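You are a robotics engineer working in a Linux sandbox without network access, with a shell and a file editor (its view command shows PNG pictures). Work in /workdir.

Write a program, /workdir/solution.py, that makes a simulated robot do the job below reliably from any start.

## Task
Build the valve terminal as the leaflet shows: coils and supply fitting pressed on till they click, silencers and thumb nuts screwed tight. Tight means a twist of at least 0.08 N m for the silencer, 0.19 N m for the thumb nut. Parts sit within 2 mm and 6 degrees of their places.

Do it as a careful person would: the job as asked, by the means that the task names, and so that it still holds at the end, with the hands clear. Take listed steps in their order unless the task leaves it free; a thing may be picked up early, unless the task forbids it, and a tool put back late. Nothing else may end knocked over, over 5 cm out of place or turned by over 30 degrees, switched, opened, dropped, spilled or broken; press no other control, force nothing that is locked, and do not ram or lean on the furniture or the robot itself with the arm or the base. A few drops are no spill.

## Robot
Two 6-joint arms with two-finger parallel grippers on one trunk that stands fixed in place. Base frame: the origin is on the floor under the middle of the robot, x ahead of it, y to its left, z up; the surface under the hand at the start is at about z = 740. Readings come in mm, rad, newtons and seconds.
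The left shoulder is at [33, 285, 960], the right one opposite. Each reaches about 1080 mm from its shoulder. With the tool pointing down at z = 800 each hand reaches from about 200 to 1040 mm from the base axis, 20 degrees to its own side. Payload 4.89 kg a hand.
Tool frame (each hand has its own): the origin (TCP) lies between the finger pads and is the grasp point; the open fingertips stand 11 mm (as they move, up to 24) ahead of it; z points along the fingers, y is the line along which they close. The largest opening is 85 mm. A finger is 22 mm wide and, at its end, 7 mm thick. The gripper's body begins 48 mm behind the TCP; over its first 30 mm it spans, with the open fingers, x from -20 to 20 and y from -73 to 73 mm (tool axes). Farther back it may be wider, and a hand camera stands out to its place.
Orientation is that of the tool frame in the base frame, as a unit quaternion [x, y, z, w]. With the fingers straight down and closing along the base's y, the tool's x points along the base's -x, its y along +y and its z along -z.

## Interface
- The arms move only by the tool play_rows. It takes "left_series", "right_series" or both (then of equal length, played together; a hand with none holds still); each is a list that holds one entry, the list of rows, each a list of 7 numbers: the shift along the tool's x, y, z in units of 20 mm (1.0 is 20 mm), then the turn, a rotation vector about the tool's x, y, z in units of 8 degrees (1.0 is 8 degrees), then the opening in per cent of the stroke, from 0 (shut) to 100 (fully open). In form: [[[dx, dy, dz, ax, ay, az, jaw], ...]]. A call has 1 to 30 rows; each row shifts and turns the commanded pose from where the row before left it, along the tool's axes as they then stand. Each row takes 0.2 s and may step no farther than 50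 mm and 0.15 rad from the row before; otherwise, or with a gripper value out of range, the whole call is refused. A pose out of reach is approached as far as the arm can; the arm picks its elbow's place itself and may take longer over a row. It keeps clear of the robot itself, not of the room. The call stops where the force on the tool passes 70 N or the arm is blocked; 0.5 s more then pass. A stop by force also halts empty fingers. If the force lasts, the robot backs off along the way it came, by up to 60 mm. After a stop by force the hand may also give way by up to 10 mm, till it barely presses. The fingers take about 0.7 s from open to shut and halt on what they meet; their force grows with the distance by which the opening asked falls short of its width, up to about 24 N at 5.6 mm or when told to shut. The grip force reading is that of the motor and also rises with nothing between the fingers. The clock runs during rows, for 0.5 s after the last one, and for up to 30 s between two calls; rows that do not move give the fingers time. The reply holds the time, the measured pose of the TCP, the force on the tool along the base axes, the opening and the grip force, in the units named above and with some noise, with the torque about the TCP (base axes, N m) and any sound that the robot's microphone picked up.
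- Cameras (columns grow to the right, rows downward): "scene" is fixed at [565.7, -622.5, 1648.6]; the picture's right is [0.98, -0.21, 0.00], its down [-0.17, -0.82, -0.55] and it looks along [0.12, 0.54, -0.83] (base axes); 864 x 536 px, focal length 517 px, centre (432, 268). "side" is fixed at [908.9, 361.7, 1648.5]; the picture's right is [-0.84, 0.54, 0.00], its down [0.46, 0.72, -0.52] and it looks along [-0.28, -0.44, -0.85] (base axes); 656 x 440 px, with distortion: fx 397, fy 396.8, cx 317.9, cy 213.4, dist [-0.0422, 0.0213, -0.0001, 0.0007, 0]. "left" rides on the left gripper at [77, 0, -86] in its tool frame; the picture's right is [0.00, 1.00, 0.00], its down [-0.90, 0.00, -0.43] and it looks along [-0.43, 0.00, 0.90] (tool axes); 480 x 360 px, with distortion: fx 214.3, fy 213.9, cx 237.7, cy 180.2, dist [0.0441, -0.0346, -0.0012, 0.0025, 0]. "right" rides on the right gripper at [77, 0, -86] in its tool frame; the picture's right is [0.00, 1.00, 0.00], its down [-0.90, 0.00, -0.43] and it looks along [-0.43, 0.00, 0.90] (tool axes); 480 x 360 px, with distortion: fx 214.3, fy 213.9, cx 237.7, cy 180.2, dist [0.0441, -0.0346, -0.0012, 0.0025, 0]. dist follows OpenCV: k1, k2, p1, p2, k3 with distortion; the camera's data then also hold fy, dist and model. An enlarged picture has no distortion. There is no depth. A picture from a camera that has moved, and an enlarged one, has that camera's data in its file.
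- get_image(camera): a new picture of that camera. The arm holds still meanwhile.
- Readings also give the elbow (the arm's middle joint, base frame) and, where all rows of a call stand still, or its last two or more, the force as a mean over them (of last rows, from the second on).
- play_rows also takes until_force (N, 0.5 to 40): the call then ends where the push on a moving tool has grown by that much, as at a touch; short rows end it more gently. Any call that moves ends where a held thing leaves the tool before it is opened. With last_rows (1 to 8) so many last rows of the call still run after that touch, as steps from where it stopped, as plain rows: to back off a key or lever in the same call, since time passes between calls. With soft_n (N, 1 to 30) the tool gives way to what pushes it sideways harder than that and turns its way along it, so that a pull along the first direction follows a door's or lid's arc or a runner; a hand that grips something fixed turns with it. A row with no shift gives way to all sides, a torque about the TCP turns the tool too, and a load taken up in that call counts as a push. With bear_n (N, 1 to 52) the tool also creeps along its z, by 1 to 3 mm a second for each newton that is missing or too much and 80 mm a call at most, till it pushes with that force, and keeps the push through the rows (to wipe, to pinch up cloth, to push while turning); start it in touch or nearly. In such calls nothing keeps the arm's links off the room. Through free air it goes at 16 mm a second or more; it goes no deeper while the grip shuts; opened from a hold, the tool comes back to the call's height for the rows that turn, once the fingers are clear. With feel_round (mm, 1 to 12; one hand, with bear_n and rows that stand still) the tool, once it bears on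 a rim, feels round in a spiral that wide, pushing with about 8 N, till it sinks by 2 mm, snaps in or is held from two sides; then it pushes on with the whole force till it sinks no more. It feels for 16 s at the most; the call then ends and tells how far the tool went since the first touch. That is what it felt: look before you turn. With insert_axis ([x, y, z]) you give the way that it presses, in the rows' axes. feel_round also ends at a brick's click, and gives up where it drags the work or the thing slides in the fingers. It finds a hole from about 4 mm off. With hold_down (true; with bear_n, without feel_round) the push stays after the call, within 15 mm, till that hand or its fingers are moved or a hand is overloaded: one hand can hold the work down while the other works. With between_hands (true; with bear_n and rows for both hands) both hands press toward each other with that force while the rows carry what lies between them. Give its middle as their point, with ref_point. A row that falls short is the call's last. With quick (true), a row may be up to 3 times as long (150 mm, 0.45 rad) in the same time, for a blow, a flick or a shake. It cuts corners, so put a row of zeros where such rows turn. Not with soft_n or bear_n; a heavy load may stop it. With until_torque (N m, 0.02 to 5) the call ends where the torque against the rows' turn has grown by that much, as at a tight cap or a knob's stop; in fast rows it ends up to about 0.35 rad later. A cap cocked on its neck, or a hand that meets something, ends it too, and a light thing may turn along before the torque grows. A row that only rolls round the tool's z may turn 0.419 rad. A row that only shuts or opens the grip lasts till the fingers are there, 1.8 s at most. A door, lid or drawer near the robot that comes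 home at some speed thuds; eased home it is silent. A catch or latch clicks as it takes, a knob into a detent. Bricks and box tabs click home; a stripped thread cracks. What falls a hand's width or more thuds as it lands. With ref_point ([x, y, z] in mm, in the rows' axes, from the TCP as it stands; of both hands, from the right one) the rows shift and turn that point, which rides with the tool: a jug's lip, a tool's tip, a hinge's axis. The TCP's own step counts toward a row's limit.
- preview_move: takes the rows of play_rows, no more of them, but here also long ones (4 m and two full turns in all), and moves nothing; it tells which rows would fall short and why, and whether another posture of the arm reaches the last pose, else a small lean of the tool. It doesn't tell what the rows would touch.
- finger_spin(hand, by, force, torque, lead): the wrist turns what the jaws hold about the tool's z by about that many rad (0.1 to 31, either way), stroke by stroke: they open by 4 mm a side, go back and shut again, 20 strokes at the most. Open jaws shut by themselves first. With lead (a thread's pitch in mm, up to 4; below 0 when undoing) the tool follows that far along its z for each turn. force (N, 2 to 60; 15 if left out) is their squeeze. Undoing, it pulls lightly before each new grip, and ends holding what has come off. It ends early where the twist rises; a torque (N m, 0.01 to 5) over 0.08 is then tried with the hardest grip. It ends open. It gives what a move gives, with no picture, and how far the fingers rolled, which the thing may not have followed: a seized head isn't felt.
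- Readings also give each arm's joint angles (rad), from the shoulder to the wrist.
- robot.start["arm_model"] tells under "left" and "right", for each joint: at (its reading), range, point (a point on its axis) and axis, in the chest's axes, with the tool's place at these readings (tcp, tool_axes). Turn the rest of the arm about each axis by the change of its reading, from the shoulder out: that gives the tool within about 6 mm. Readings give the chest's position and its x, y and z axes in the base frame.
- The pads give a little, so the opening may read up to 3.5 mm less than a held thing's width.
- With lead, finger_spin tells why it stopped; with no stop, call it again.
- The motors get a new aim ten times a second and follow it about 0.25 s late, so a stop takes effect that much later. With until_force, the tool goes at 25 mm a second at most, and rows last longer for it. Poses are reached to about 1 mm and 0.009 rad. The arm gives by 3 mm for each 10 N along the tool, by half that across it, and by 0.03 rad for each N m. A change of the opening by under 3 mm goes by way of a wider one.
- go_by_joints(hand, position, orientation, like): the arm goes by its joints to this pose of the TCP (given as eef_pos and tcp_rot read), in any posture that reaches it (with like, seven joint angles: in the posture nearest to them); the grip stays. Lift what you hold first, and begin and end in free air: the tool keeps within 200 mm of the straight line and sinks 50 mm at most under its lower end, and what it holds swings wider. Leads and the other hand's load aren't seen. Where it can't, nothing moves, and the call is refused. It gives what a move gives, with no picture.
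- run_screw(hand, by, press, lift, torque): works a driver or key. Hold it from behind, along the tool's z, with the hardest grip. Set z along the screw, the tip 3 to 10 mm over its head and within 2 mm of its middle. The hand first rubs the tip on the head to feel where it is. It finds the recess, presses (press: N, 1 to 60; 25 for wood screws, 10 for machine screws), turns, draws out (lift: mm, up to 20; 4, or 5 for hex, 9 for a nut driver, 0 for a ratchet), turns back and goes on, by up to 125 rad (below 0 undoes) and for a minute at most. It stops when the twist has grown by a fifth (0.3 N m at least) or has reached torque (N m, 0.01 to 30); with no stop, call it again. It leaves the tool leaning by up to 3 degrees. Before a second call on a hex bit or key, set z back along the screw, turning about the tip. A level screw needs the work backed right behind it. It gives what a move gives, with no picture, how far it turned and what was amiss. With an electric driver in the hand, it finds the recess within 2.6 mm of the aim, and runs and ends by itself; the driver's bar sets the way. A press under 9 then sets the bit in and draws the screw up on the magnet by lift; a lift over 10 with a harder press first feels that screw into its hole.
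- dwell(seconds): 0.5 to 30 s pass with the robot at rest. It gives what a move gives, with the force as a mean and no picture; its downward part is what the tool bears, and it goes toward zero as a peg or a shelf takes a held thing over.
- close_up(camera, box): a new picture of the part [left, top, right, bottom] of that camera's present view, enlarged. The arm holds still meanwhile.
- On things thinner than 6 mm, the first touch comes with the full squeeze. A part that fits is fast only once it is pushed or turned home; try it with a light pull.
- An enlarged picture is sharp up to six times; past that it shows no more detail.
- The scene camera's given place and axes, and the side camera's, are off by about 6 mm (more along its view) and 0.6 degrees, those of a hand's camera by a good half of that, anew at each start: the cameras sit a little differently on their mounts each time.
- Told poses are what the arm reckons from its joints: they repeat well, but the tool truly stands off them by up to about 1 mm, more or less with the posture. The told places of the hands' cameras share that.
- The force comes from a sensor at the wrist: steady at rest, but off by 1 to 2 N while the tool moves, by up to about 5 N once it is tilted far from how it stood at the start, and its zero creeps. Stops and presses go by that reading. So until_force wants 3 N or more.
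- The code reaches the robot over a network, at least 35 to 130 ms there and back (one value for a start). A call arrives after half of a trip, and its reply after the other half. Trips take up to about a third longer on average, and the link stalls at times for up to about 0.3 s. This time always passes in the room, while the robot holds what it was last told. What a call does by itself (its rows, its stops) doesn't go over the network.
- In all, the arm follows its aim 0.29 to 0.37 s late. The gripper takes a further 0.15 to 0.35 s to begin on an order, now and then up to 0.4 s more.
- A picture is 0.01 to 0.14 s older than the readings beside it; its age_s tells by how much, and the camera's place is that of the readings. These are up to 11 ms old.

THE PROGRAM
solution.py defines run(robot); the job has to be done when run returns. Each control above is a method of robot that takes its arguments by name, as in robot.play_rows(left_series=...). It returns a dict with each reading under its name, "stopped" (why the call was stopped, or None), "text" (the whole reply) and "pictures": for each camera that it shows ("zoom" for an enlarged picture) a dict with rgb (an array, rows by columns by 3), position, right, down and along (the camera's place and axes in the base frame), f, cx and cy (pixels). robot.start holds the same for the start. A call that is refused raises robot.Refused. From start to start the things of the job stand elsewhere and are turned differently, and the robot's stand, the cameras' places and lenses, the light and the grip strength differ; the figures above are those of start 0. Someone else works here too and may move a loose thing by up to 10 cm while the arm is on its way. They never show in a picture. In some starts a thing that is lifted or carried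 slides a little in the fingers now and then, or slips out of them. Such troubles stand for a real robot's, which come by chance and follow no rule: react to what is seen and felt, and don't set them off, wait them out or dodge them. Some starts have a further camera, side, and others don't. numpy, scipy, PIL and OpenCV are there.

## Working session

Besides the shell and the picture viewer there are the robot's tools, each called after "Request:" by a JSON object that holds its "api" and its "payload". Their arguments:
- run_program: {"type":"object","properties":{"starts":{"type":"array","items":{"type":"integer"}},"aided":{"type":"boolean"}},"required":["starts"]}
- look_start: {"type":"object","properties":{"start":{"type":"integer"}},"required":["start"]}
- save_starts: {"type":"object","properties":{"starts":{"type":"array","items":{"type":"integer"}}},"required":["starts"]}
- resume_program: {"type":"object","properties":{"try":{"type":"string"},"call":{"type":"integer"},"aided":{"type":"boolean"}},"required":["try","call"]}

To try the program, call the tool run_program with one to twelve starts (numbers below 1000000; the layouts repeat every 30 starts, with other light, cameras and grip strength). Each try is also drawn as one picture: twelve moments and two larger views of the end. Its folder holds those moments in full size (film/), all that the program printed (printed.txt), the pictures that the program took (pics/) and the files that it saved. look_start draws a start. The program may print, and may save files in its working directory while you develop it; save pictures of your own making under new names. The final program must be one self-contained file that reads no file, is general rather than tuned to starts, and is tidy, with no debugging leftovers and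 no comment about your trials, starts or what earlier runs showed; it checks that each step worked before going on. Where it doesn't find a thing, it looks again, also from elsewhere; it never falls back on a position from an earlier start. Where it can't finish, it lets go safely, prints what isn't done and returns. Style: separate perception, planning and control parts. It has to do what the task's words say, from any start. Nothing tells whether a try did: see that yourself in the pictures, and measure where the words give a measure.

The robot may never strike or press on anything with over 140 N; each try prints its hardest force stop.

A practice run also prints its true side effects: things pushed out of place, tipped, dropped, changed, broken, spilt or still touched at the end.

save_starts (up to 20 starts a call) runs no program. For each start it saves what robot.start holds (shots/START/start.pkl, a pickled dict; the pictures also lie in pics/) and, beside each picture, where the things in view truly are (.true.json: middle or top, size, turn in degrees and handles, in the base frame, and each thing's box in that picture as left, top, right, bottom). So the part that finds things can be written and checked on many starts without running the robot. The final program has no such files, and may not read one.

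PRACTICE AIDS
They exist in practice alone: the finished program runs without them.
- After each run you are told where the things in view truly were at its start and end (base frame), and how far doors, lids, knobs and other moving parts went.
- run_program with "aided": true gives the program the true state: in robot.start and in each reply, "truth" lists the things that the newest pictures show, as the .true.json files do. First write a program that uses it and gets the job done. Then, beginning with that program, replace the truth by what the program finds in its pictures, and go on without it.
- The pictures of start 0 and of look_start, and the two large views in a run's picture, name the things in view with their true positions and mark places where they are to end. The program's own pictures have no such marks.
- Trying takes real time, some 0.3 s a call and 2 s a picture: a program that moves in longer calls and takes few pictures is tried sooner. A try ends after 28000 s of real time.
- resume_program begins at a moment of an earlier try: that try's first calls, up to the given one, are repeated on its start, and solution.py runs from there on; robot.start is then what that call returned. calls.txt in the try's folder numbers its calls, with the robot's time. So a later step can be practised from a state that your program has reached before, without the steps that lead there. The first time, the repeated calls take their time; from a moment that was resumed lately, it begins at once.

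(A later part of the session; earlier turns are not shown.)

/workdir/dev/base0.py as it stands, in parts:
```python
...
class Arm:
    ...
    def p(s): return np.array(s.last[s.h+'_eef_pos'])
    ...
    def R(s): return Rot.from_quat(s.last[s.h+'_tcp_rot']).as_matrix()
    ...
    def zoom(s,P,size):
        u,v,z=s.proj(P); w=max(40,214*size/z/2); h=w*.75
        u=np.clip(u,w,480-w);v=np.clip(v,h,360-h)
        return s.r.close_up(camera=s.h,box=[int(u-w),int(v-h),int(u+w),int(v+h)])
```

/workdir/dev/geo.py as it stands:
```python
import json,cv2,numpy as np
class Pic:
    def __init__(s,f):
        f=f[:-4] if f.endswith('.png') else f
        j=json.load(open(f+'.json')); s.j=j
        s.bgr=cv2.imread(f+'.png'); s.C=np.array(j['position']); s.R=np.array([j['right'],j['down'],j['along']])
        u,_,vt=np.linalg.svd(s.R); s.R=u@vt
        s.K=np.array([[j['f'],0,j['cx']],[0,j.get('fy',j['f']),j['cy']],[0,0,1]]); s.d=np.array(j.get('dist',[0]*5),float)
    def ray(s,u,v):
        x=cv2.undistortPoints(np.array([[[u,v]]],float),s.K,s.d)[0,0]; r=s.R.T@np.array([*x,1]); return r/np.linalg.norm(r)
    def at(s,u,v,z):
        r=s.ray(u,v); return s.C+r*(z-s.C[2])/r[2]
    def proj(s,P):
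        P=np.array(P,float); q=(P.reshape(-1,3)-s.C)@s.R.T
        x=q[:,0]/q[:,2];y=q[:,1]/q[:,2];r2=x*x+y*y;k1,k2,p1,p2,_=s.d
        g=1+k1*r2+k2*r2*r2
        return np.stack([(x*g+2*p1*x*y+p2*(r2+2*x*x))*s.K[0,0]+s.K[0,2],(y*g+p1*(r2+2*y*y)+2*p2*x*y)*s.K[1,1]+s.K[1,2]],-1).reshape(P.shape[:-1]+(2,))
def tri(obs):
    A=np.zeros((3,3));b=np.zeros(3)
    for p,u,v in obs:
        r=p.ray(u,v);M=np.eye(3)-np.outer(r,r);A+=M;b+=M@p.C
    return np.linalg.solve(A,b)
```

View /workdir/v/a.jpg

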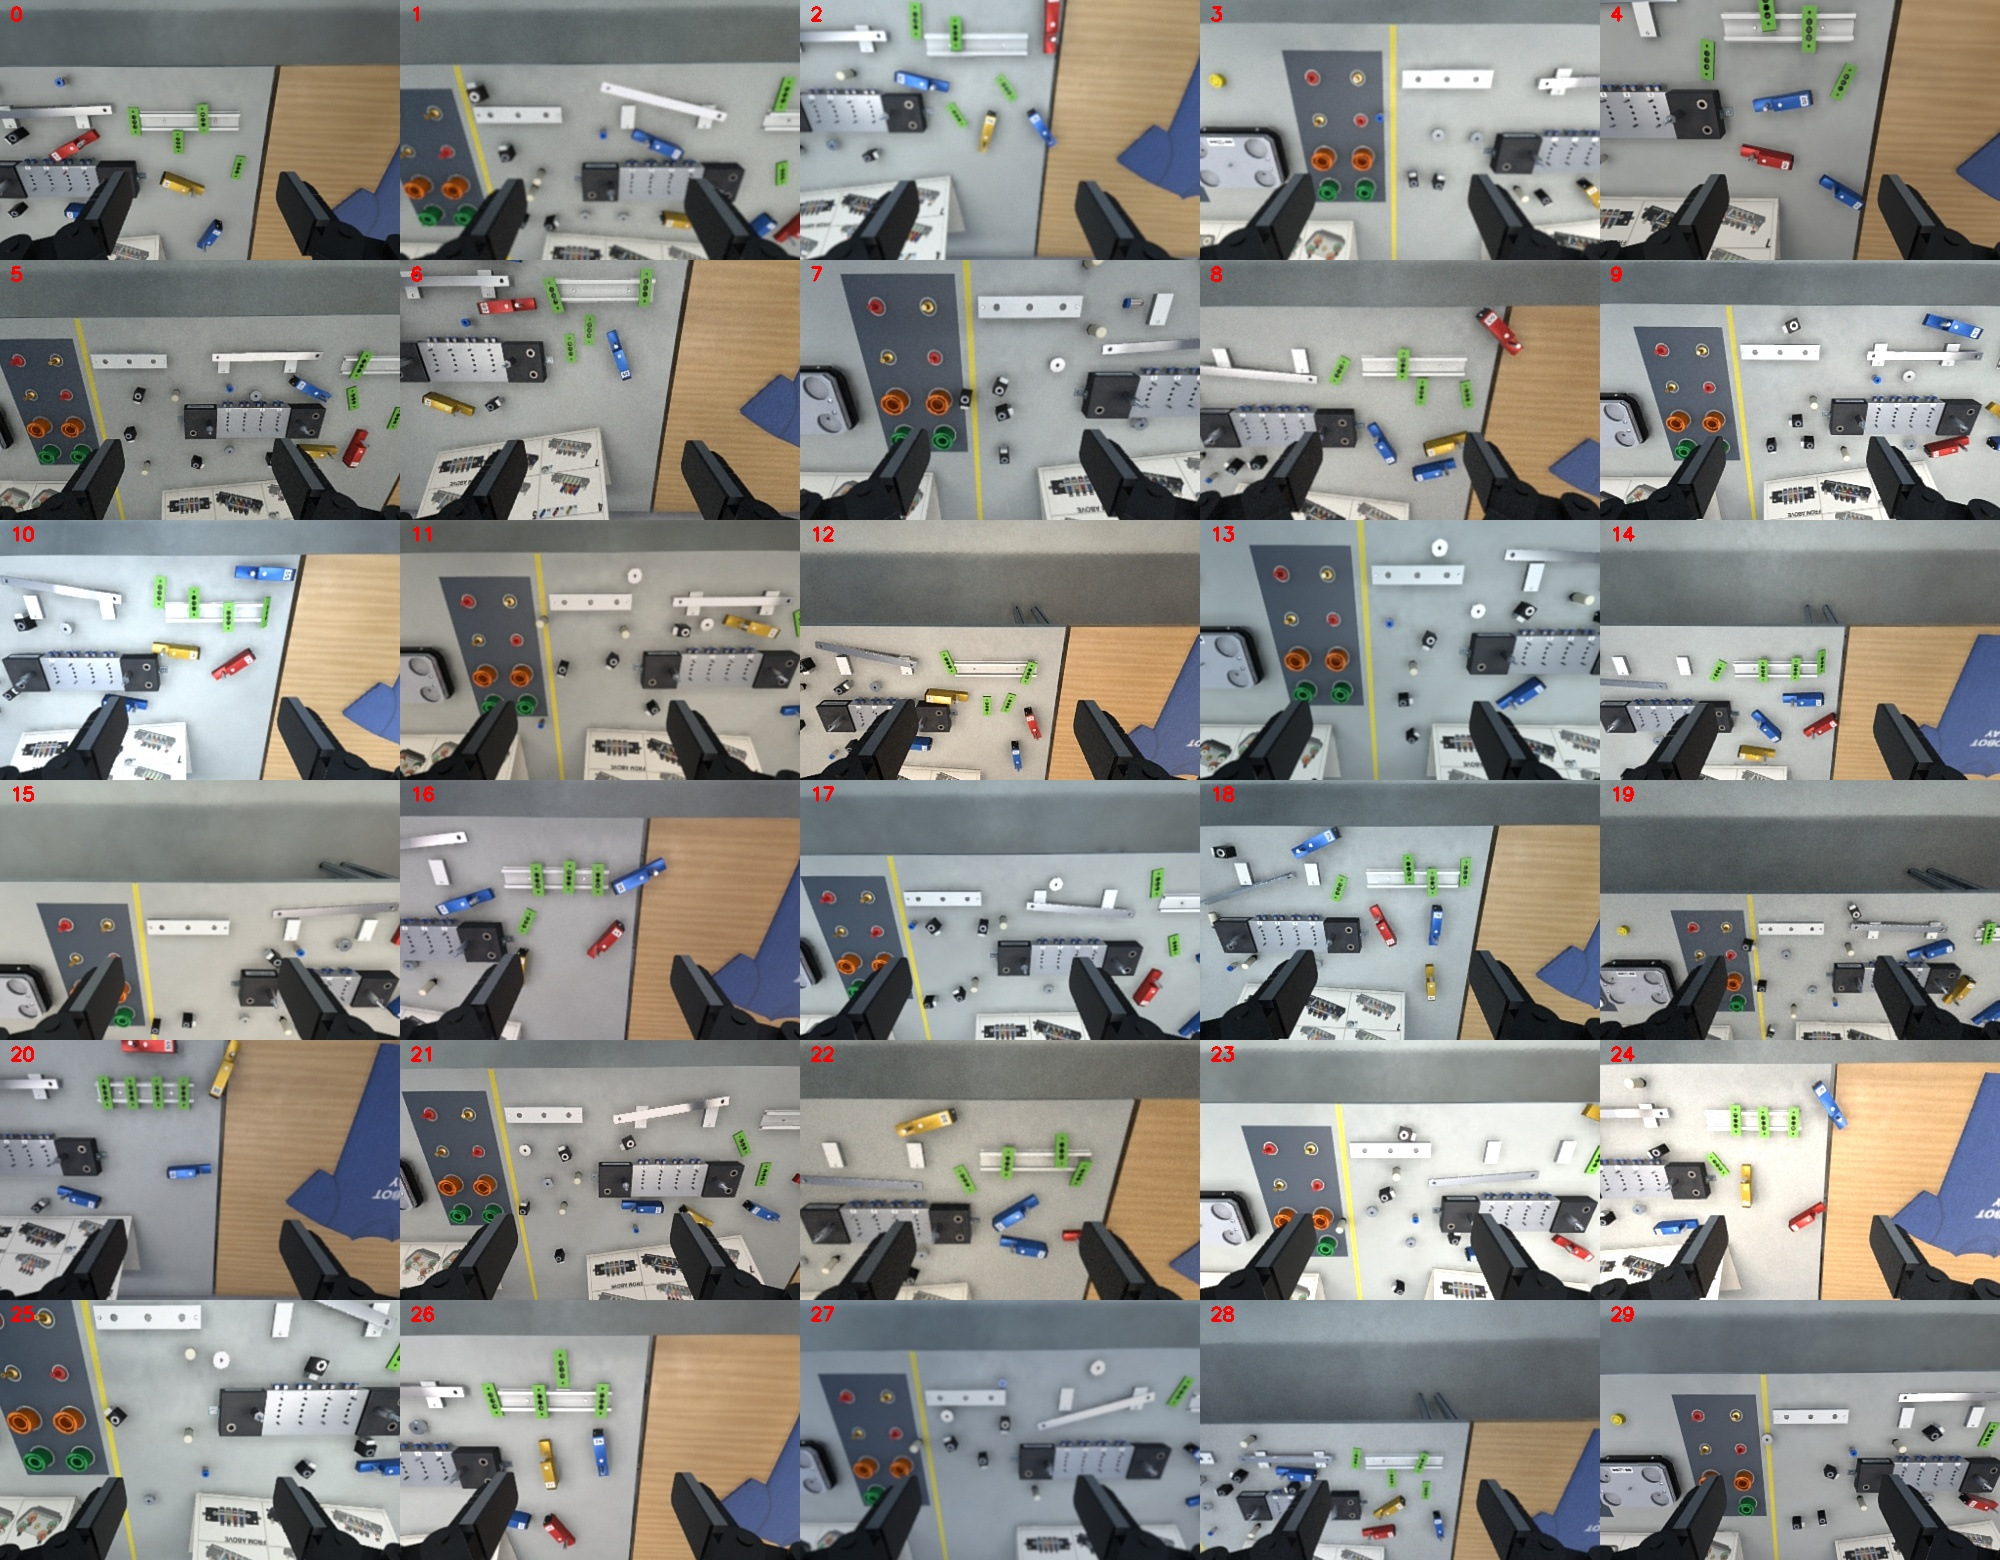

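```bash
cd /workdir; cat > dev/g3.py <<'E'
import sys;sys.path.insert(0,'dev')
from geo import *
np.set_printoptions(precision=2,suppress=True,linewidth=150)
import glob
F=sorted(glob.glob('runs/004_start0/pics/*zoom.png'))
def go(ps,cols,pts,org,yaw):
    o=lambda u,v:(ps[int(v//358)*cols+int(u//480)],u%480,v%358)
    c,s=np.cos(np.radians(yaw)),np.sin(np.radians(yaw));R=np.array([[c,s,0],[-s,c,0],[0,0,1]])
    for k,l in pts.items():
        if isinstance(l[-1],(int,float)): p,u,v=o(*l[0]);X=p.at(u,v,l[-1])
        else: X=tri([o(*p) for p in l])
        print(k,R@(X-org))
ps=[Pic(f) for f in F[33:49]]
go(ps,4,{'dot':[(267,184),(749,203),(1215,207),(1697,198)],'stem':[(348,227),(834,236),(1215,272),(1700,193)],
'topF1':[(108,54),(569,184),(1174,100)],'topF2':[(83,131),(579,217),(1259,100)],'topR1':[(320,165),(788,184),(1734,178)],'topR2':[(286,237),(786,217),(1662,178)],
'step1':[(418,225),(917,132),(1742,42)],'step2':[(386,286),(905,167),(1657,42)],'stepin':[(793,133),(1736,123)],'bot1':[(577,93),740],'bot2':[(913,92),740],
'lab1':[(116,66),(582,188),(1183,118)],'lab2':[(96,129),(590,216),(1252,118)],'lab3':[(160,90),(625,188),(1183,143)],'lab4':[(139,153),(629,216),(1250,143)],
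'cap1':[(91,46),(552,179),(1175,90)],'cap2':[(68,122),(563,209),(1258,90)]},[744,151,740],64)
go(ps,4,{'h1':[(283,390),(704,481),(1332,521),(1596,555)],'h2':[(245,665),(770,588),(1111,554),(1818,522)],'m':[(263,535),(740,539),(1219,538),(1705,540)]},[706,272,740],-9)
go(ps,4,{'h':[(291,1261),(765,1254),(1223,1263),(1703,1244)],'c1':[(369,1200),(807,1219)],'c2':[(369,1312),(843,1257),(1634,1224)]},[576,-86,740],93)
ps=[Pic(f) for f in F[21:33]]
go(ps,3,{'h':[(244,234),(724,282),(1159,270)],'p1':[(167,42),(660,181),(1303,206)],'p2':[(281,29),(759,176),(1303,248)],'pb':[(660,94),(1297,122)],'pin':[(174,112),(666,209),(1250,208)],'t1':[(151,119),(649,241),(1247,232)],'t2':[(313,99),(782,232),(1255,286)],'t3':[(175,326),(674,304),(1087,240)],'t4':[(330,304),(792,296)]},[706,-316,740],187)
go(ps,3,{'fit':[(62,1262),(560,1342),(1193,1259)]},[520,-50,740],0)
go(ps,3,{'nut':[(248,903),(722,937),(1196,938)]},[691,-390,740],0)
E
python3 dev/g3.py
```

```text
dot [ 6.31  0.46 27.18]
stem [28.51  0.53 37.23]
topF1 [-41.42   1.89  23.1 ]
topF2 [-40.78   1.26  28.14]
topR1 [17.09  0.41 25.8 ]
topR2 [17.36 -1.23 30.13]
step1 [52.27  0.49  9.86]
step2 [51.38 -0.94 14.65]
stepin [17.41 -9.97  5.63]
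bot1 [-39.82  11.89   0.  ]
bot2 [51.43 13.24  0.  ]
lab1 [-37.83   2.2   24.95]
lab2 [-37.27   1.76  29.17]
lab3 [-26.35   2.09  24.69]
lab4 [-26.28   1.73  29.04]
cap1 [-45.73   2.13  22.51]
cap2 [-44.81   1.37  26.97]
h1 [-20.24   1.95   1.89]
h2 [21.31  2.44  1.63]
m [0.57 2.21 1.87]
h [102.69  -1.7   13.82]
c1 [115.29   6.13  14.46]
c2 [116.66  -4.76  18.22]
h [-6.35 -0.03 28.79]
p1 [15.67  6.43 22.72]
p2 [15.11 -7.45 22.6 ]
pb [15.85  6.66  8.1 ]
pin [ 8.03  6.8  22.97]
t1 [ 7.6   9.3  28.06]
t2 [  7.19 -10.05  27.59]
t3 [-15.68   9.57  27.95]
t4 [-15.88  -9.76  27.3 ]
fit [ 1.03  1.12 26.13]
nut [ 0.78  0.21 14.26]
```

```bash
cd /workdir; mkdir -p dev/src; cat > dev/src/1_geometry.py <<'E'
"""Builds the valve terminal with two arms and their hand cameras.

The file has six parts:
  GEOMETRY    poses as 4 x 4 matrices, in mm
  SHAPES      the parts, the bench and the gripper as boxes and cylinders
  PERCEPTION  finds those shapes in pictures by their edges and colours
  PLANNING    reach, clearance, grasps, regrasps and viewpoints
  CONTROL     moves of one arm, guarded by force
  JOB         the steps of the leaflet, each with its check
"""
import itertools
from collections import namedtuple
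from dataclasses import dataclass, field
from functools import cached_property, lru_cache

import cv2
import numpy as np
from scipy.optimize import least_squares
from scipy.spatial.transform import Rotation

# ======================================================================
# GEOMETRY
# ======================================================================

UP = np.array([0.0, 0.0, 1.0])


def shift(x=0.0, y=0.0, z=0.0):
    pose = np.eye(4)
    pose[:3, 3] = x, y, z
    return pose


def turn(axis, degrees):
    i, j = {"x": (1, 2), "y": (2, 0), "z": (0, 1)}[axis]
    c, s = np.cos(np.radians(degrees)), np.sin(np.radians(degrees))
    pose = np.eye(4)
    pose[i, i], pose[i, j], pose[j, i], pose[j, j] = c, -s, s, c
    return pose


def make_pose(position, axes):
    pose = np.eye(4)
    pose[:3, :3], pose[:3, 3] = axes, position
    return pose


def inverse(pose):
    return make_pose(-pose[:3, :3].T @ pose[:3, 3], pose[:3, :3].T)


def apply(pose, points):
    return np.asarray(points, float) @ pose[:3, :3].T + pose[:3, 3]


def moved(pose, step):
    """The pose shifted by step[:3] and turned about its own origin by the rotation vector step[3:]."""
    step = np.asarray(step, float)
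    return make_pose(pose[:3, 3] + step[:3], cv2.Rodrigues(step[3:].copy())[0] @ pose[:3, :3])


def step_between(start, end):
    """The step for which moved(start, step) is end."""
    rotation = Rotation.from_matrix(end[:3, :3] @ start[:3, :3].T)
    return np.concatenate([end[:3, 3] - start[:3, 3], rotation.as_rotvec()])


def norm(vectors):
    return np.sqrt(np.sum(np.square(vectors), axis=-1))


def unit(vectors):
    return vectors / np.maximum(norm(vectors), 1e-12)[..., None]


def angle_between(a, b):
    return np.degrees(np.arccos(np.clip(unit(a) @ unit(b), -1, 1)))


def heading(vector):
    return np.degrees(np.arctan2(vector[1], vector[0]))


def wrapped(degrees):
    return (degrees + 180) % 360 - 180


def grid(*ranges):
    return np.stack(np.meshgrid(*ranges, indexing="ij"), -1).reshape(-1, len(ranges)).astype(float)


def pointing_down(yaw=0.0, pitch=0.0):
    """A tool that points down, with its camera facing along yaw, and is tipped that way by pitch."""
    return turn("z", yaw) @ turn("y", 180 - pitch)


E
cat > dev/src/2a_body.py <<'E'
# ======================================================================
# SHAPES
# ======================================================================

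METAL, WHITE, BLACK, HOLE, GREEN, BLUE, RED, GOLD, CREAM, BACKGROUND = range(10)

Solid = namedtuple("Solid", "low high round paint")
Outline = namedtuple("Outline", "points sideways behind ahead")


def box(x, y, z, paint):
    """A box from a range along each axis; a single number r stands for (-r, r)."""
    low, high = zip(*[r if isinstance(r, tuple) else (-r, r) for r in (x, y, z)])
    return Solid(low, high, False, paint)


def cylinder(x, y, radius, z, paint):
    return Solid((x - radius, y - radius, z[0]), (x + radius, y + radius, z[1]), True, paint)


def on_top(z, layer=1):
    """The z range of a flat mark on a face at that height."""
    return z - 0.2, z + 0.01 * layer


def bevelled(solid, bevel):
    """Three boxes whose joint outline is that of the box with bevelled edges."""
    insets = bevel * (1 - np.eye(3))
    return [Solid(solid.low + inset, solid.high - inset, False, solid.paint) for inset in insets]


def spaced(start, end, spacing):
    count = max(1, round(abs(end - start) / spacing))
    return start + (end - start) * (np.arange(count) + 0.5) / count


class Body:
    """A rigid thing made of boxes and of cylinders along its z."""

    def __init__(self, solids, spacing=2.0):
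        self.solids, self.spacing = solids, spacing
        self.low = np.array([s.low for s in solids], float)
        self.high = np.array([s.high for s in solids], float)
        self.round = np.array([s.round for s in solids])
        self.paint = np.array([s.paint for s in solids])
        self.middles, self.halves = (self.low + self.high) / 2, (self.high - self.low) / 2
        self.corners = grid(*zip(self.low.min(0), self.high.max(0)))
        self.middle = self.corners.mean(0)
        self.radius = norm(self.corners[0] - self.middle)

    @cached_property
    def edges(self):
        """Points on all edges and rims, with the direction of the edge at each."""
        points, directions = [], []
        for low, high, middle, half, is_round in zip(self.low, self.high, self.middles, self.halves, self.round):
            levels = [high[2]] if half[2] < 0.15 else [low[2], high[2]]
            if is_round:
                angles = spaced(0, 2 * np.pi, min(self.spacing / half[0], 0.4))
                for z in levels:
                    points.append(np.c_[middle[:2] + half[0] * np.c_[np.cos(angles), np.sin(angles)], z + 0 * angles])
                    directions.append(np.c_[-np.sin(angles), np.cos(angles), 0 * angles])
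                continue
            for axis in np.flatnonzero(half > 0.6):
                ranges = [(low[0], high[0]), (low[1], high[1]), levels]
                ranges[axis] = spaced(low[axis], high[axis], self.spacing)
                points.append(grid(*ranges))
                directions.append(np.tile(np.eye(3)[axis], (len(points[-1]), 1)))
        return np.concatenate(points), np.concatenate(directions)

    @cached_property
    def skin(self):
        """Points all over the surface, for clearance checks."""
        points = []
        for low, high, middle, half, is_round in zip(self.low, self.high, self.middles, self.halves, self.round):
            if half[2] < 0.15:
                continue
            ranges = [np.linspace(a, b, 2 + int((b - a) / max(4, self.spacing))) for a, b in zip(low, high)]
            if is_round:
                angle, z = grid(spaced(0, 2 * np.pi, min(3 / half[0], 0.8)), ranges[2]).T
                points.append(np.c_[middle[:2] + half[0] * np.c_[np.cos(angle), np.sin(angle)], z])
            else:
                block = grid(*ranges)
                points.append(block[(np.abs(block - middle) > half - 1e-6).any(1)])
        points = np.concatenate(points)
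        return points[np.unique(np.round(points / 0.7), axis=0, return_index=True)[1]]

    def distance(self, points):
        """How far each point lies outside the body; below zero inside."""
        offset = np.abs(points[:, None] - self.middles)
        beyond = offset - self.halves
        beyond[:, self.round, 0] = norm(offset[:, self.round, :2]) - self.halves[self.round, 0]
        beyond[:, self.round, 1] = -np.inf
        return (norm(np.maximum(beyond, 0)) + np.minimum(beyond.max(2), 0)).min(1)

    def cast(self, eye, rays, shrink=0.0):
        """For each ray from the eye: the distance to the first solid, its paint and the face that is hit."""
        slopes = 1 / np.where(np.abs(rays) < 1e-9, 1e-9, rays)
        centre = (self.middles - eye).T[:, None] * slopes.T[:, :, None]
        span = (self.halves - shrink).T[:, None] * np.abs(slopes).T[:, :, None]
        if self.round.any():
            axes, flat = self.middles[self.round, :2] - eye[:2], rays[:, :2]
            length = np.maximum(np.sum(flat ** 2, 1), 1e-12)[:, None]
            nearest = flat @ axes.T / length
            square = nearest ** 2 - (np.sum(axes ** 2, 1) - (self.halves[self.round, 0] - shrink) ** 2) / length
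            centre[0][:, self.round], span[0][:, self.round] = nearest, np.sign(square) * np.sqrt(np.abs(square))
        entries = centre - span
        depth = entries.max(0)
        depth[(depth > (centre + span).min(0)) | (depth < 0)] = np.inf
        rows, first = np.arange(len(rays)), depth.argmin(1)
        depth = depth[rows, first]
        return depth, np.where(np.isfinite(depth), self.paint[first], BACKGROUND), entries[:, rows, first].argmax(0)

    def flanks(self, eye):
        """Points on the lines along which the cylinders turn away from the eye."""
        points = [np.empty((0, 3))]
        for middle, half in zip(self.middles[self.round], self.halves[self.round]):
            toward = eye[:2] - middle[:2]
            if half[2] > 0.6 and norm(toward) > 1.5 * half[0]:
                angles = np.arctan2(toward[1], toward[0]) + np.arccos(half[0] / norm(toward)) * np.array([-1, 1])
                steep = max(0.2, norm(toward) / norm(eye - middle))
                heights = middle[2] + spaced(-half[2], half[2], min(self.spacing, 2) / steep)
                angle, z = grid(angles, heights).T
                points.append(np.c_[middle[:2] + half[0] * np.c_[np.cos(angle), np.sin(angle)], z])
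        return np.concatenate(points)

    def outline(self, eye):
        """The edge points that show from the eye, with the paint on either side of them."""
        flanks = self.flanks(eye)
        points = np.concatenate([self.edges[0], flanks])
        directions = np.concatenate([self.edges[1], np.tile(UP, (len(flanks), 1))])
        seen = self.cast(eye, unit(points - eye), 0.04)[0] > norm(points - eye) - 0.3
        points = points[seen]
        sideways = unit(np.cross(points - eye, directions[seen]))
        beside = np.concatenate([points - 0.12 * sideways, points + 0.12 * sideways])
        depth, paint, face = (a.reshape(2, -1) for a in self.cast(eye, unit(beside - eye)))
        stepped = (face[0] != face[1]) | (np.abs(np.diff(np.minimum(depth, 1e6), axis=0)[0]) > 4)
        shows = (paint[0] != paint[1]) | (stepped & ~np.isin(paint[0], (BLACK, HOLE, CREAM, BACKGROUND)))
        return Outline(points[shows], sideways[shows], paint[0, shows], paint[1, shows])


E
cat > dev/src/3a_fit.py <<'E'
# ======================================================================
# PERCEPTION
# ======================================================================

Placed = namedtuple("Placed", "body pose")
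Matches = namedtuple("Matches", "points normals pixels strength scale")

CAMERA_MOUNT = make_pose((77, 0, -86), (turn("y", -25.46) @ turn("z", 90))[:3, :3])

# How far a fit may move a pose: along x, y, z in mm and about them in rad.
FLAT = (30, 30, 0.3, 0.002, 0.002, 1)
FREE = (30, 30, 8, 0.3, 0.3, 1)


def ramp(values, zero, one):
    return np.clip((values - zero) / (one - zero), 0, 1)


def likeness(colours):
    """How well each colour, given relative to the bench's grey, suits each paint (first axis)."""
    r, g, b = np.moveaxis(colours, -1, 0)
    light = (r + g + b) / 3
    scale = light + 0.15
    green = ramp((g - np.maximum(r, b)) / scale, 0.04, 0.13)
    blue = ramp((b - r) / scale, 0.22, 0.42) * ramp((b - g) / scale, 0.03, 0.12)
    red = ramp((r - g) / scale, 0.2, 0.4) * ramp((g - b) / (np.abs(r - b) + 0.02), 0.42, 0.25)
    gold = ramp((g - b) / scale, 0.2, 0.36) * ramp((r - g) / scale, 0.0, 0.08)
    warm = (r - b) / scale
    cream = ramp(warm, 0.03, 0.08) * ramp(warm, 0.42, 0.3) * ramp((g - b) / scale, 0.015, 0.05) * ramp(light, 0.3, 0.45)
    plain = ramp((np.maximum(np.maximum(r, g), b) - np.minimum(np.minimum(r, g), b)) / scale, 0.45, 0.25)
    metal, white = plain * ramp(light, 0.2, 0.45), plain * ramp(light, 0.45, 0.7)
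    black, hole = plain * ramp(light, 0.68, 0.48), ramp(light, 1.5, 0.6)
    return np.stack([metal, white, black, hole, green, blue, red, gold, cream, np.ones_like(r)])


def agreement(like, behind, ahead):
    """How well an edge's sides suit their paints; like(paints, side) is the likeness on side -1 or 1."""
    result = 1.0
    for own, other, side in ((behind, ahead, -1), (ahead, behind, 1)):
        marked = ((own == BACKGROUND) & ~np.isin(other, (METAL, WHITE, HOLE)))[:, None]
        value = like(np.where(marked[:, 0], other, own), side)
        result = result * np.where(marked, 1 - 0.7 * value, 0.1 + 0.9 * value)
    return result


class View:
    """A picture without distortion from a hand's camera."""

    def __init__(self, picture, opening, camera):
        self.rgb, self.f = picture["rgb"], picture["f"]
        self.centre = np.array([picture["cx"], picture["cy"]]) - 0.5
        self.size = np.array(self.rgb.shape[1::-1])
        left, _, right = np.linalg.svd(np.array([picture["right"], picture["down"], picture["along"]]).T)
        self.tool = make_pose(picture["position"], left @ right) @ inverse(CAMERA_MOUNT)
        self.opening, self.camera = opening, camera

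    @property
    def pose(self):
        return self.tool @ self.camera.mount

    @property
    def eye(self):
        return self.pose[:3, 3]

    @cached_property
    def grey(self):
        """The colour that the bench has in this picture."""
        light = (self.rgb[::4, ::4] / self.camera.tint).min(2)
        lit = light[(light > 0.6 * self.camera.level) & (light < 1.3 * self.camera.level)]
        level = np.median(lit) if lit.size > 0.05 * light.size else self.camera.level
        return np.float32(self.camera.tint * level)

    @property
    def colours(self):
        return view_colours(self)

    def project(self, points):
        local = apply(inverse(self.pose), points)
        return local[..., :2] / np.maximum(local[..., 2:], 1) * self.f + self.centre

    def at_height(self, pixels, z):
        """The points at height z that the pixels show."""
        flat = (np.atleast_2d(pixels) - self.centre) / self.f
        rays = np.c_[flat, np.ones(len(flat))] @ self.pose[:3, :3].T
        return self.eye + rays * ((z - self.eye[2]) / np.minimum(rays[:, 2:], -0.05))

    def shows(self, points, others=(), border=3):
        """Which points lie in the picture, hidden neither by the fingers nor by the other things."""
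        pixels, eye = self.project(points), self.eye
        seen = ((pixels > border) & (pixels < self.size - 1 - border)).all(1)
        rays, depths = unit(points - eye), norm(points - eye)
        for body, pose in [Placed(fingers(round(self.opening, 1)), self.tool), *others]:
            toward = apply(pose, body.middle) - eye
            near = seen & (toward @ toward - (rays @ toward) ** 2 < body.radius ** 2)
            if near.any():
                hit = body.cast(apply(inverse(pose), eye), rays[near] @ pose[:3, :3], -0.5)[0]
                seen[near] = hit > depths[near] - 2.5
        return seen


@lru_cache(maxsize=48)
def view_colours(view):
    return cv2.GaussianBlur(np.float32(view.rgb) / view.grey, (0, 0), 0.7)


def edge_strength(contrast):
    return contrast ** 2 / (contrast ** 2 + 0.045 ** 2)


def match_edges(view, outline, pose, reach):
    """Looks up to reach mm to both sides of each outline point for the edge that belongs to it."""
    points = apply(pose, outline.points)
    pixels = view.project(points)
    along = np.cross(outline.sideways @ pose[:3, :3].T, unit(points - view.eye))
    tangents = unit(view.project(points + 0.1 * along) - pixels)
    normals = tangents[:, ::-1] * (-1, 1)
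    scale = view.f / norm(points.mean(0) - view.eye)
    span = max(2.5, reach * scale)
    offsets = np.arange(-int(span) - 3, int(span) + 4)
    across = pixels[:, None] + normals[:, None] * offsets[:, None]
    profile = np.mean([cv2.remap(view.colours, np.float32(across + t * tangents[:, None]), None, cv2.INTER_LINEAR,
                                 borderMode=cv2.BORDER_REPLICATE)
                       for t in np.array([-1, 0, 1]) * min(2.0, 0.5 * scale)], axis=0)
    contrast = norm(profile[:, 2:] - profile[:, :-2]) / np.sqrt(3)
    before, here, after = contrast[:, :-2], contrast[:, 1:-1], contrast[:, 2:]
    likes, rows = likeness(profile), np.arange(len(points))
    suits = agreement(lambda paints, side: likes[paints, rows, 2 + 2 * side:len(offsets) - 2 + 2 * side],
                      outline.behind, outline.ahead)
    strength = edge_strength(here) * suits * ((here >= before) & (here > after))
    best = np.argmax(strength * here ** 0.3 * np.exp(-(offsets[2:-2] / span) ** 2), axis=1)
    a, b, c = before[rows, best], here[rows, best], after[rows, best]
    found = offsets[2:-2][best] + np.clip((a - c) / np.minimum(2 * (a - 2 * b + c), -1e-6), -0.5, 0.5)
    return Matches(outline.points, normals, pixels + normals * found[:, None], strength[rows, best], scale)


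def visible_outline(view, body, pose, others=()):
    outline = body.outline(apply(inverse(pose), view.eye))
    seen = view.shows(apply(pose, outline.points), others)
    return Outline(*(a[seen] for a in outline))


def misfit(view, matches, pose):
    """The distances in pixels between the outline's points and their edges."""
    return np.sum((view.project(apply(pose, matches.points)) - matches.pixels) * matches.normals, axis=1)


def fit(body, pose, views, slack=FLAT, reaches=(4, 2, 1, 0.6), others=()):
    """Moves the body onto its edges in the views. Returns its pose and the share of its outline that is found."""
    start, stiffness, score = pose, np.diag(1 / np.square(slack)), 0.0
    for reach in reaches:
        outlines = [(view, visible_outline(view, body, pose, others)) for view in views]
        found = [(view, match_edges(view, o, pose, reach)) for view, o in outlines if len(o.points) >= 10]
        if not found:
            return start, 0.0
        for narrowing in (0.6, 0.4, 0.25, 0.25):
            matrix, vector = stiffness.copy(), stiffness @ step_between(pose, start)
            for view, matches in found:
                camera, points = view.pose, apply(pose, matches.points)
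                local = apply(inverse(camera), points)
                slope = np.c_[matches.normals, -np.sum(matches.normals * local[:, :2], 1) / local[:, 2]]
                slope = (slope * view.f / local[:, 2:]) @ camera[:3, :3].T
                jacobian = np.c_[slope, np.cross(points - pose[:3, 3], slope)]
                errors = misfit(view, matches, pose)
                weights = matches.strength / (1 + (errors / max(0.8, narrowing * reach * matches.scale)) ** 2) ** 2
                weights *= min(1, 60 / len(errors)) / (0.3 + 0.04 * matches.scale) ** 2
                matrix += jacobian.T @ (jacobian * weights[:, None])
                vector -= jacobian.T @ (errors * weights)
            pose = moved(pose, np.linalg.solve(matrix, vector))
        score = np.mean(np.concatenate([
            m.strength * ramp(np.abs(misfit(view, m, pose)) / (0.8 + 0.25 * m.scale), 2, 1) for view, m in found]))
    return pose, score


E
cat > dev/dims.py <<'E'
import sys,glob,json,time
exec(open('dev/src/1_geometry.py').read()+open('dev/src/2a_body.py').read()+open('dev/src/3a_fit.py').read())
np.set_printoptions(precision=2,suppress=True,linewidth=150)
def tip_reach(w): return -33+np.sqrt(57.49**2-(w/2-5.7)**2)
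@lru_cache(None)
def fingers(w):
    t=tip_reach(w);h=w/2
    return Body([box(11,(h,h+7.5),(t-37.5,t),BLACK),box(11,(-h-7.5,-h),(t-37.5,t),BLACK),box(8,(h+7,h+15),(t-60,t-6),BLACK),box(8,(-h-15,-h-7),(t-60,t-6),BLACK)])
class Cam:
    def __init__(s): s.mount=CAMERA_MOUNT.copy(); s.tint=np.ones(3); s.level=125
def load(f,cam,w=85):
    j=json.load(open(f[:-4]+'.json')); j['rgb']=cv2.imread(f)[:,:,::-1].copy(); return View(j,w,cam)
def draw(v,items,reach=.6,k=1):
    im=cv2.resize(v.rgb[:,:,::-1],None,fx=k,fy=k)
    for b,p in items:
        o=visible_outline(v,b,p)
        if len(o.points)<5: continue
        m=match_edges(v,o,p,reach); e=np.abs(misfit(v,m,p))
        for uv,s,x in zip(v.project(apply(p,o.points)),m.strength,e):
            cv2.circle(im,tuple(np.int32(((uv+.5)*k-.5)*16)),18,(0,255,0) if s>.5 and x<1.2 else (0,255,255) if s>.5 else (0,0,255),-1,cv2.LINE_AA,4)
    return im
def sheet(ims,cols,f):
    ims=list(ims)
    while len(ims)%cols: ims.append(ims[0]*0)
    cv2.imwrite(f,np.vstack([np.hstack(ims[i:i+cols]) for i in range(0,len(ims),cols)]),[cv2.IMWRITE_JPEG_QUALITY,90])
def manifold(d):
    s=[box((d['x0'],d['x1']),d['ya'],(-24,0),METAL)]
    for g in (1,-1):
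        s+=bevelled(box((d['x0b'],d['x1b']),tuple(sorted((g*d['ya'],g*d['yb']))),(-24,d['zb']),BLACK),1.0)
        s+=[cylinder(d['sx'],g*d['sy'],d['rr'],on_top(d['zr']),METAL),cylinder(d['sx'],g*d['sy'],d['rh'],on_top(d['zr'],2),BLACK)]
        s+=[cylinder(d['px'],g*d['py'],6.5,(6,34),BLACK),cylinder(d['px'],g*d['py'],d['pr'],(34,d['pz']-1.5),METAL),cylinder(d['px'],g*d['py'],d['pr2'],(d['pz']-1.5,d['pz']),METAL)]
    s+=[cylinder(d['fx'],d['fy'],d['rr'],on_top(d['zr']),METAL),cylinder(d['fx'],d['fy'],d['rf'],on_top(d['zr'],2),BLACK)]
    for i in (-1.5,-.5,.5,1.5):
        for j in (-1,0,1): s.append(cylinder(j*d['dd'],i*d['pitch'],d['dr'],on_top(0),BLACK))
        for j in (-1,1): s+=[cylinder(j*d['pin'],i*d['pitch'],d['pinr'],(0,d['pinz']-1.3),HOLE),cylinder(j*d['pin'],i*d['pitch'],d['pinr2'],(d['pinz']-1.3,d['pinz']),HOLE)]
    return Body(s,4)
MD=dict(x0=-34.5,x1=45.5,x0b=-34.5,x1b=45.5,ya=82,yb=157,zb=6,zr=6.4,sx=27.5,sy=137,rr=7.5,rh=5,rf=5,px=-2.3,py=100.3,pr=3,pr2=2,pz=52.5,fx=-16.4,fy=137,dd=10,pitch=38,dr=2.5,pin=21,pinr=2,pinr2=1.3,pinz=10)
def bundle(jobs,cams,reaches=(2,1.2,.8,.6,.5),fixcam=False):
    # jobs: list of dict(make,d,pose,views,free,fix)
    for reach in reaches:
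        obs=[];n=6*len(cams)
        for J in jobs:
            b=J['make'](J['d']); keys=[k for k in J['d'] if k not in J.get('fix',())]; J['keys']=keys; J['o']=n; n+=6+len(keys)
            bs=[J['make']({**J['d'],k:J['d'][k]+.01}) for k in keys]
            for v in J['views']:
                o=visible_outline(v,b,J['pose'])
                if len(o.points)<10: continue
                m=match_edges(v,o,J['pose'],reach); P=o.points
                rel=(P[:,None]-b.middles)/b.halves; a=np.abs(rel)
                r=norm(rel[...,:2]); on=np.where(b.round,(np.abs(r-1)<1e-6)&(a[...,2]<1+1e-6),((np.abs(a-1)<1e-6).sum(2)>=2)&(a<1+1e-6).all(2))
                own=on.argmax(1); rl=rel[np.arange(len(P)),own]
                D=np.stack([(x.middles[own]+rl*x.halves[own]-P)/.01 for x in bs],-1) if bs else np.zeros((len(P),3,0))
                obs.append((J,v,m,D))
        m0=[c.mount for c in cams]
        def res(x):
            for i,c in enumerate(cams): c.mount=moved(m0[i],x[6*i:6*i+6]*[1,1,1,.005,.005,.005])
            out=[x*.3, x[:6*len(cams)]*(1e3 if fixcam else 0)]
            for J in jobs: out.append(x[J['o']:J['o']+6]*(1-np.array(J.get('free',[1]*6)))*1e3)
            for J,v,m,D in obs:
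                o=J['o'];e=misfit(v,m._replace(points=m.points+D@x[o+6:o+6+D.shape[2]]),moved(J['pose'],x[o:o+6]*[1,1,1,.01,.01,.01]))
                c=max(.6,.25*reach*m.scale); out.append(m.strength*np.sign(e)*c*np.sqrt(np.log1p((e/c)**2)))
            return np.concatenate(out)
        s=least_squares(res,np.zeros(n),max_nfev=8); x=s.x; r=res(x)
        for J in jobs:
            o=J['o'];J['pose']=moved(J['pose'],x[o:o+6]*[1,1,1,.01,.01,.01])
            for k,dx in zip(J['keys'],x[o+6:]): J['d'][k]+=dx
    print('rms',r.std())
    for c in cams: print('cam',step_between(CAMERA_MOUNT,c.mount)*[1,1,1,57.3,57.3,57.3])
    for J in jobs: print(J['make'].__name__,step_between(np.eye(4),J['pose'])*[1,1,1,57.3,57.3,57.3],{k:round(float(v),2) for k,v in J['d'].items()})
if __name__=='__main__':
    F=sorted(glob.glob('runs/004_start0/pics/*zoom.png')); c=Cam(); c.tint=np.array([.98,1.03,.99])
    V=[load(f,c) for f in F[9:21]]
    J=dict(make=manifold,d=dict(MD),pose=shift(722.5,-105.3,764.1),views=V)
    t=time.time();bundle([J],[c]);print(time.time()-t)
    sheet([draw(v,[(manifold(J['d']),J['pose'])]) for v in V],4,'v/a.jpg')
    for v in V:
        p,s=fit(manifold(J['d']),J['pose'],[v],(5,5,5,1e-4,1e-4,1e-2),(1,.6)); print(step_between(J['pose'],p)*[1,1,1,57.3,57.3,57.3],round(s,2))
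E
python3 dev/dims.py
```

```text
rms 0.3599419788559602
cam [-0.06 -0.39 -1.6  -0.15  0.35 -0.33]
manifold [ 721.76 -104.86  764.07    0.01   -0.08    0.02] {'x0': -33.82, 'x1': 45.25, 'x0b': -33.88, 'x1b': 45.71, 'ya': 81.73, 'yb': 156.87, 'zb': 5.61, 'zr': 6.19, 'sx': 28.0, 'sy': 136.98, 'rr': 7.58, 'rh': 5.02, 'rf': 5.02, 'px': -1.85, 'py': 100.12, 'pr': 2.93, 'pr2': 1.92, 'pz': 53.25, 'fx': -16.04, 'fy': 136.95, 'dd': 10.0, 'pitch': 38.01, 'dr': 2.59, 'pin': 21.0, 'pinr': 1.86, 'pinr2': 2.02, 'pinz': 9.49}
4.425164699554443
[-0.03 -0.1   0.1   0.    0.   -0.02] 0.87
[-0.01  0.31  0.16  0.    0.   -0.02] 0.83
[-0.22 -0.07 -0.03  0.    0.   -0.08] 0.87
[-0.06  0.11  0.27 -0.    0.    0.  ] 0.84
[ 0.02  0.04  0.13  0.   -0.   -0.01] 0.9
[-0.12  0.05 -0.13  0.   -0.    0.04] 0.89
[ 0.12  0.32 -0.3  -0.    0.    0.01] 0.91
[-0.03  0.01  0.28  0.   -0.    0.02] 0.89
[-0.14  0.15  0.14  0.    0.    0.  ] 0.76
[-0.04  0.04 -0.03  0.   -0.   -0.  ] 0.8
[ 0.07  0.17 -0.38 -0.    0.    0.05] 0.82
[-0.33  0.33  0.69 -0.   -0.    0.1 ] 0.86
```

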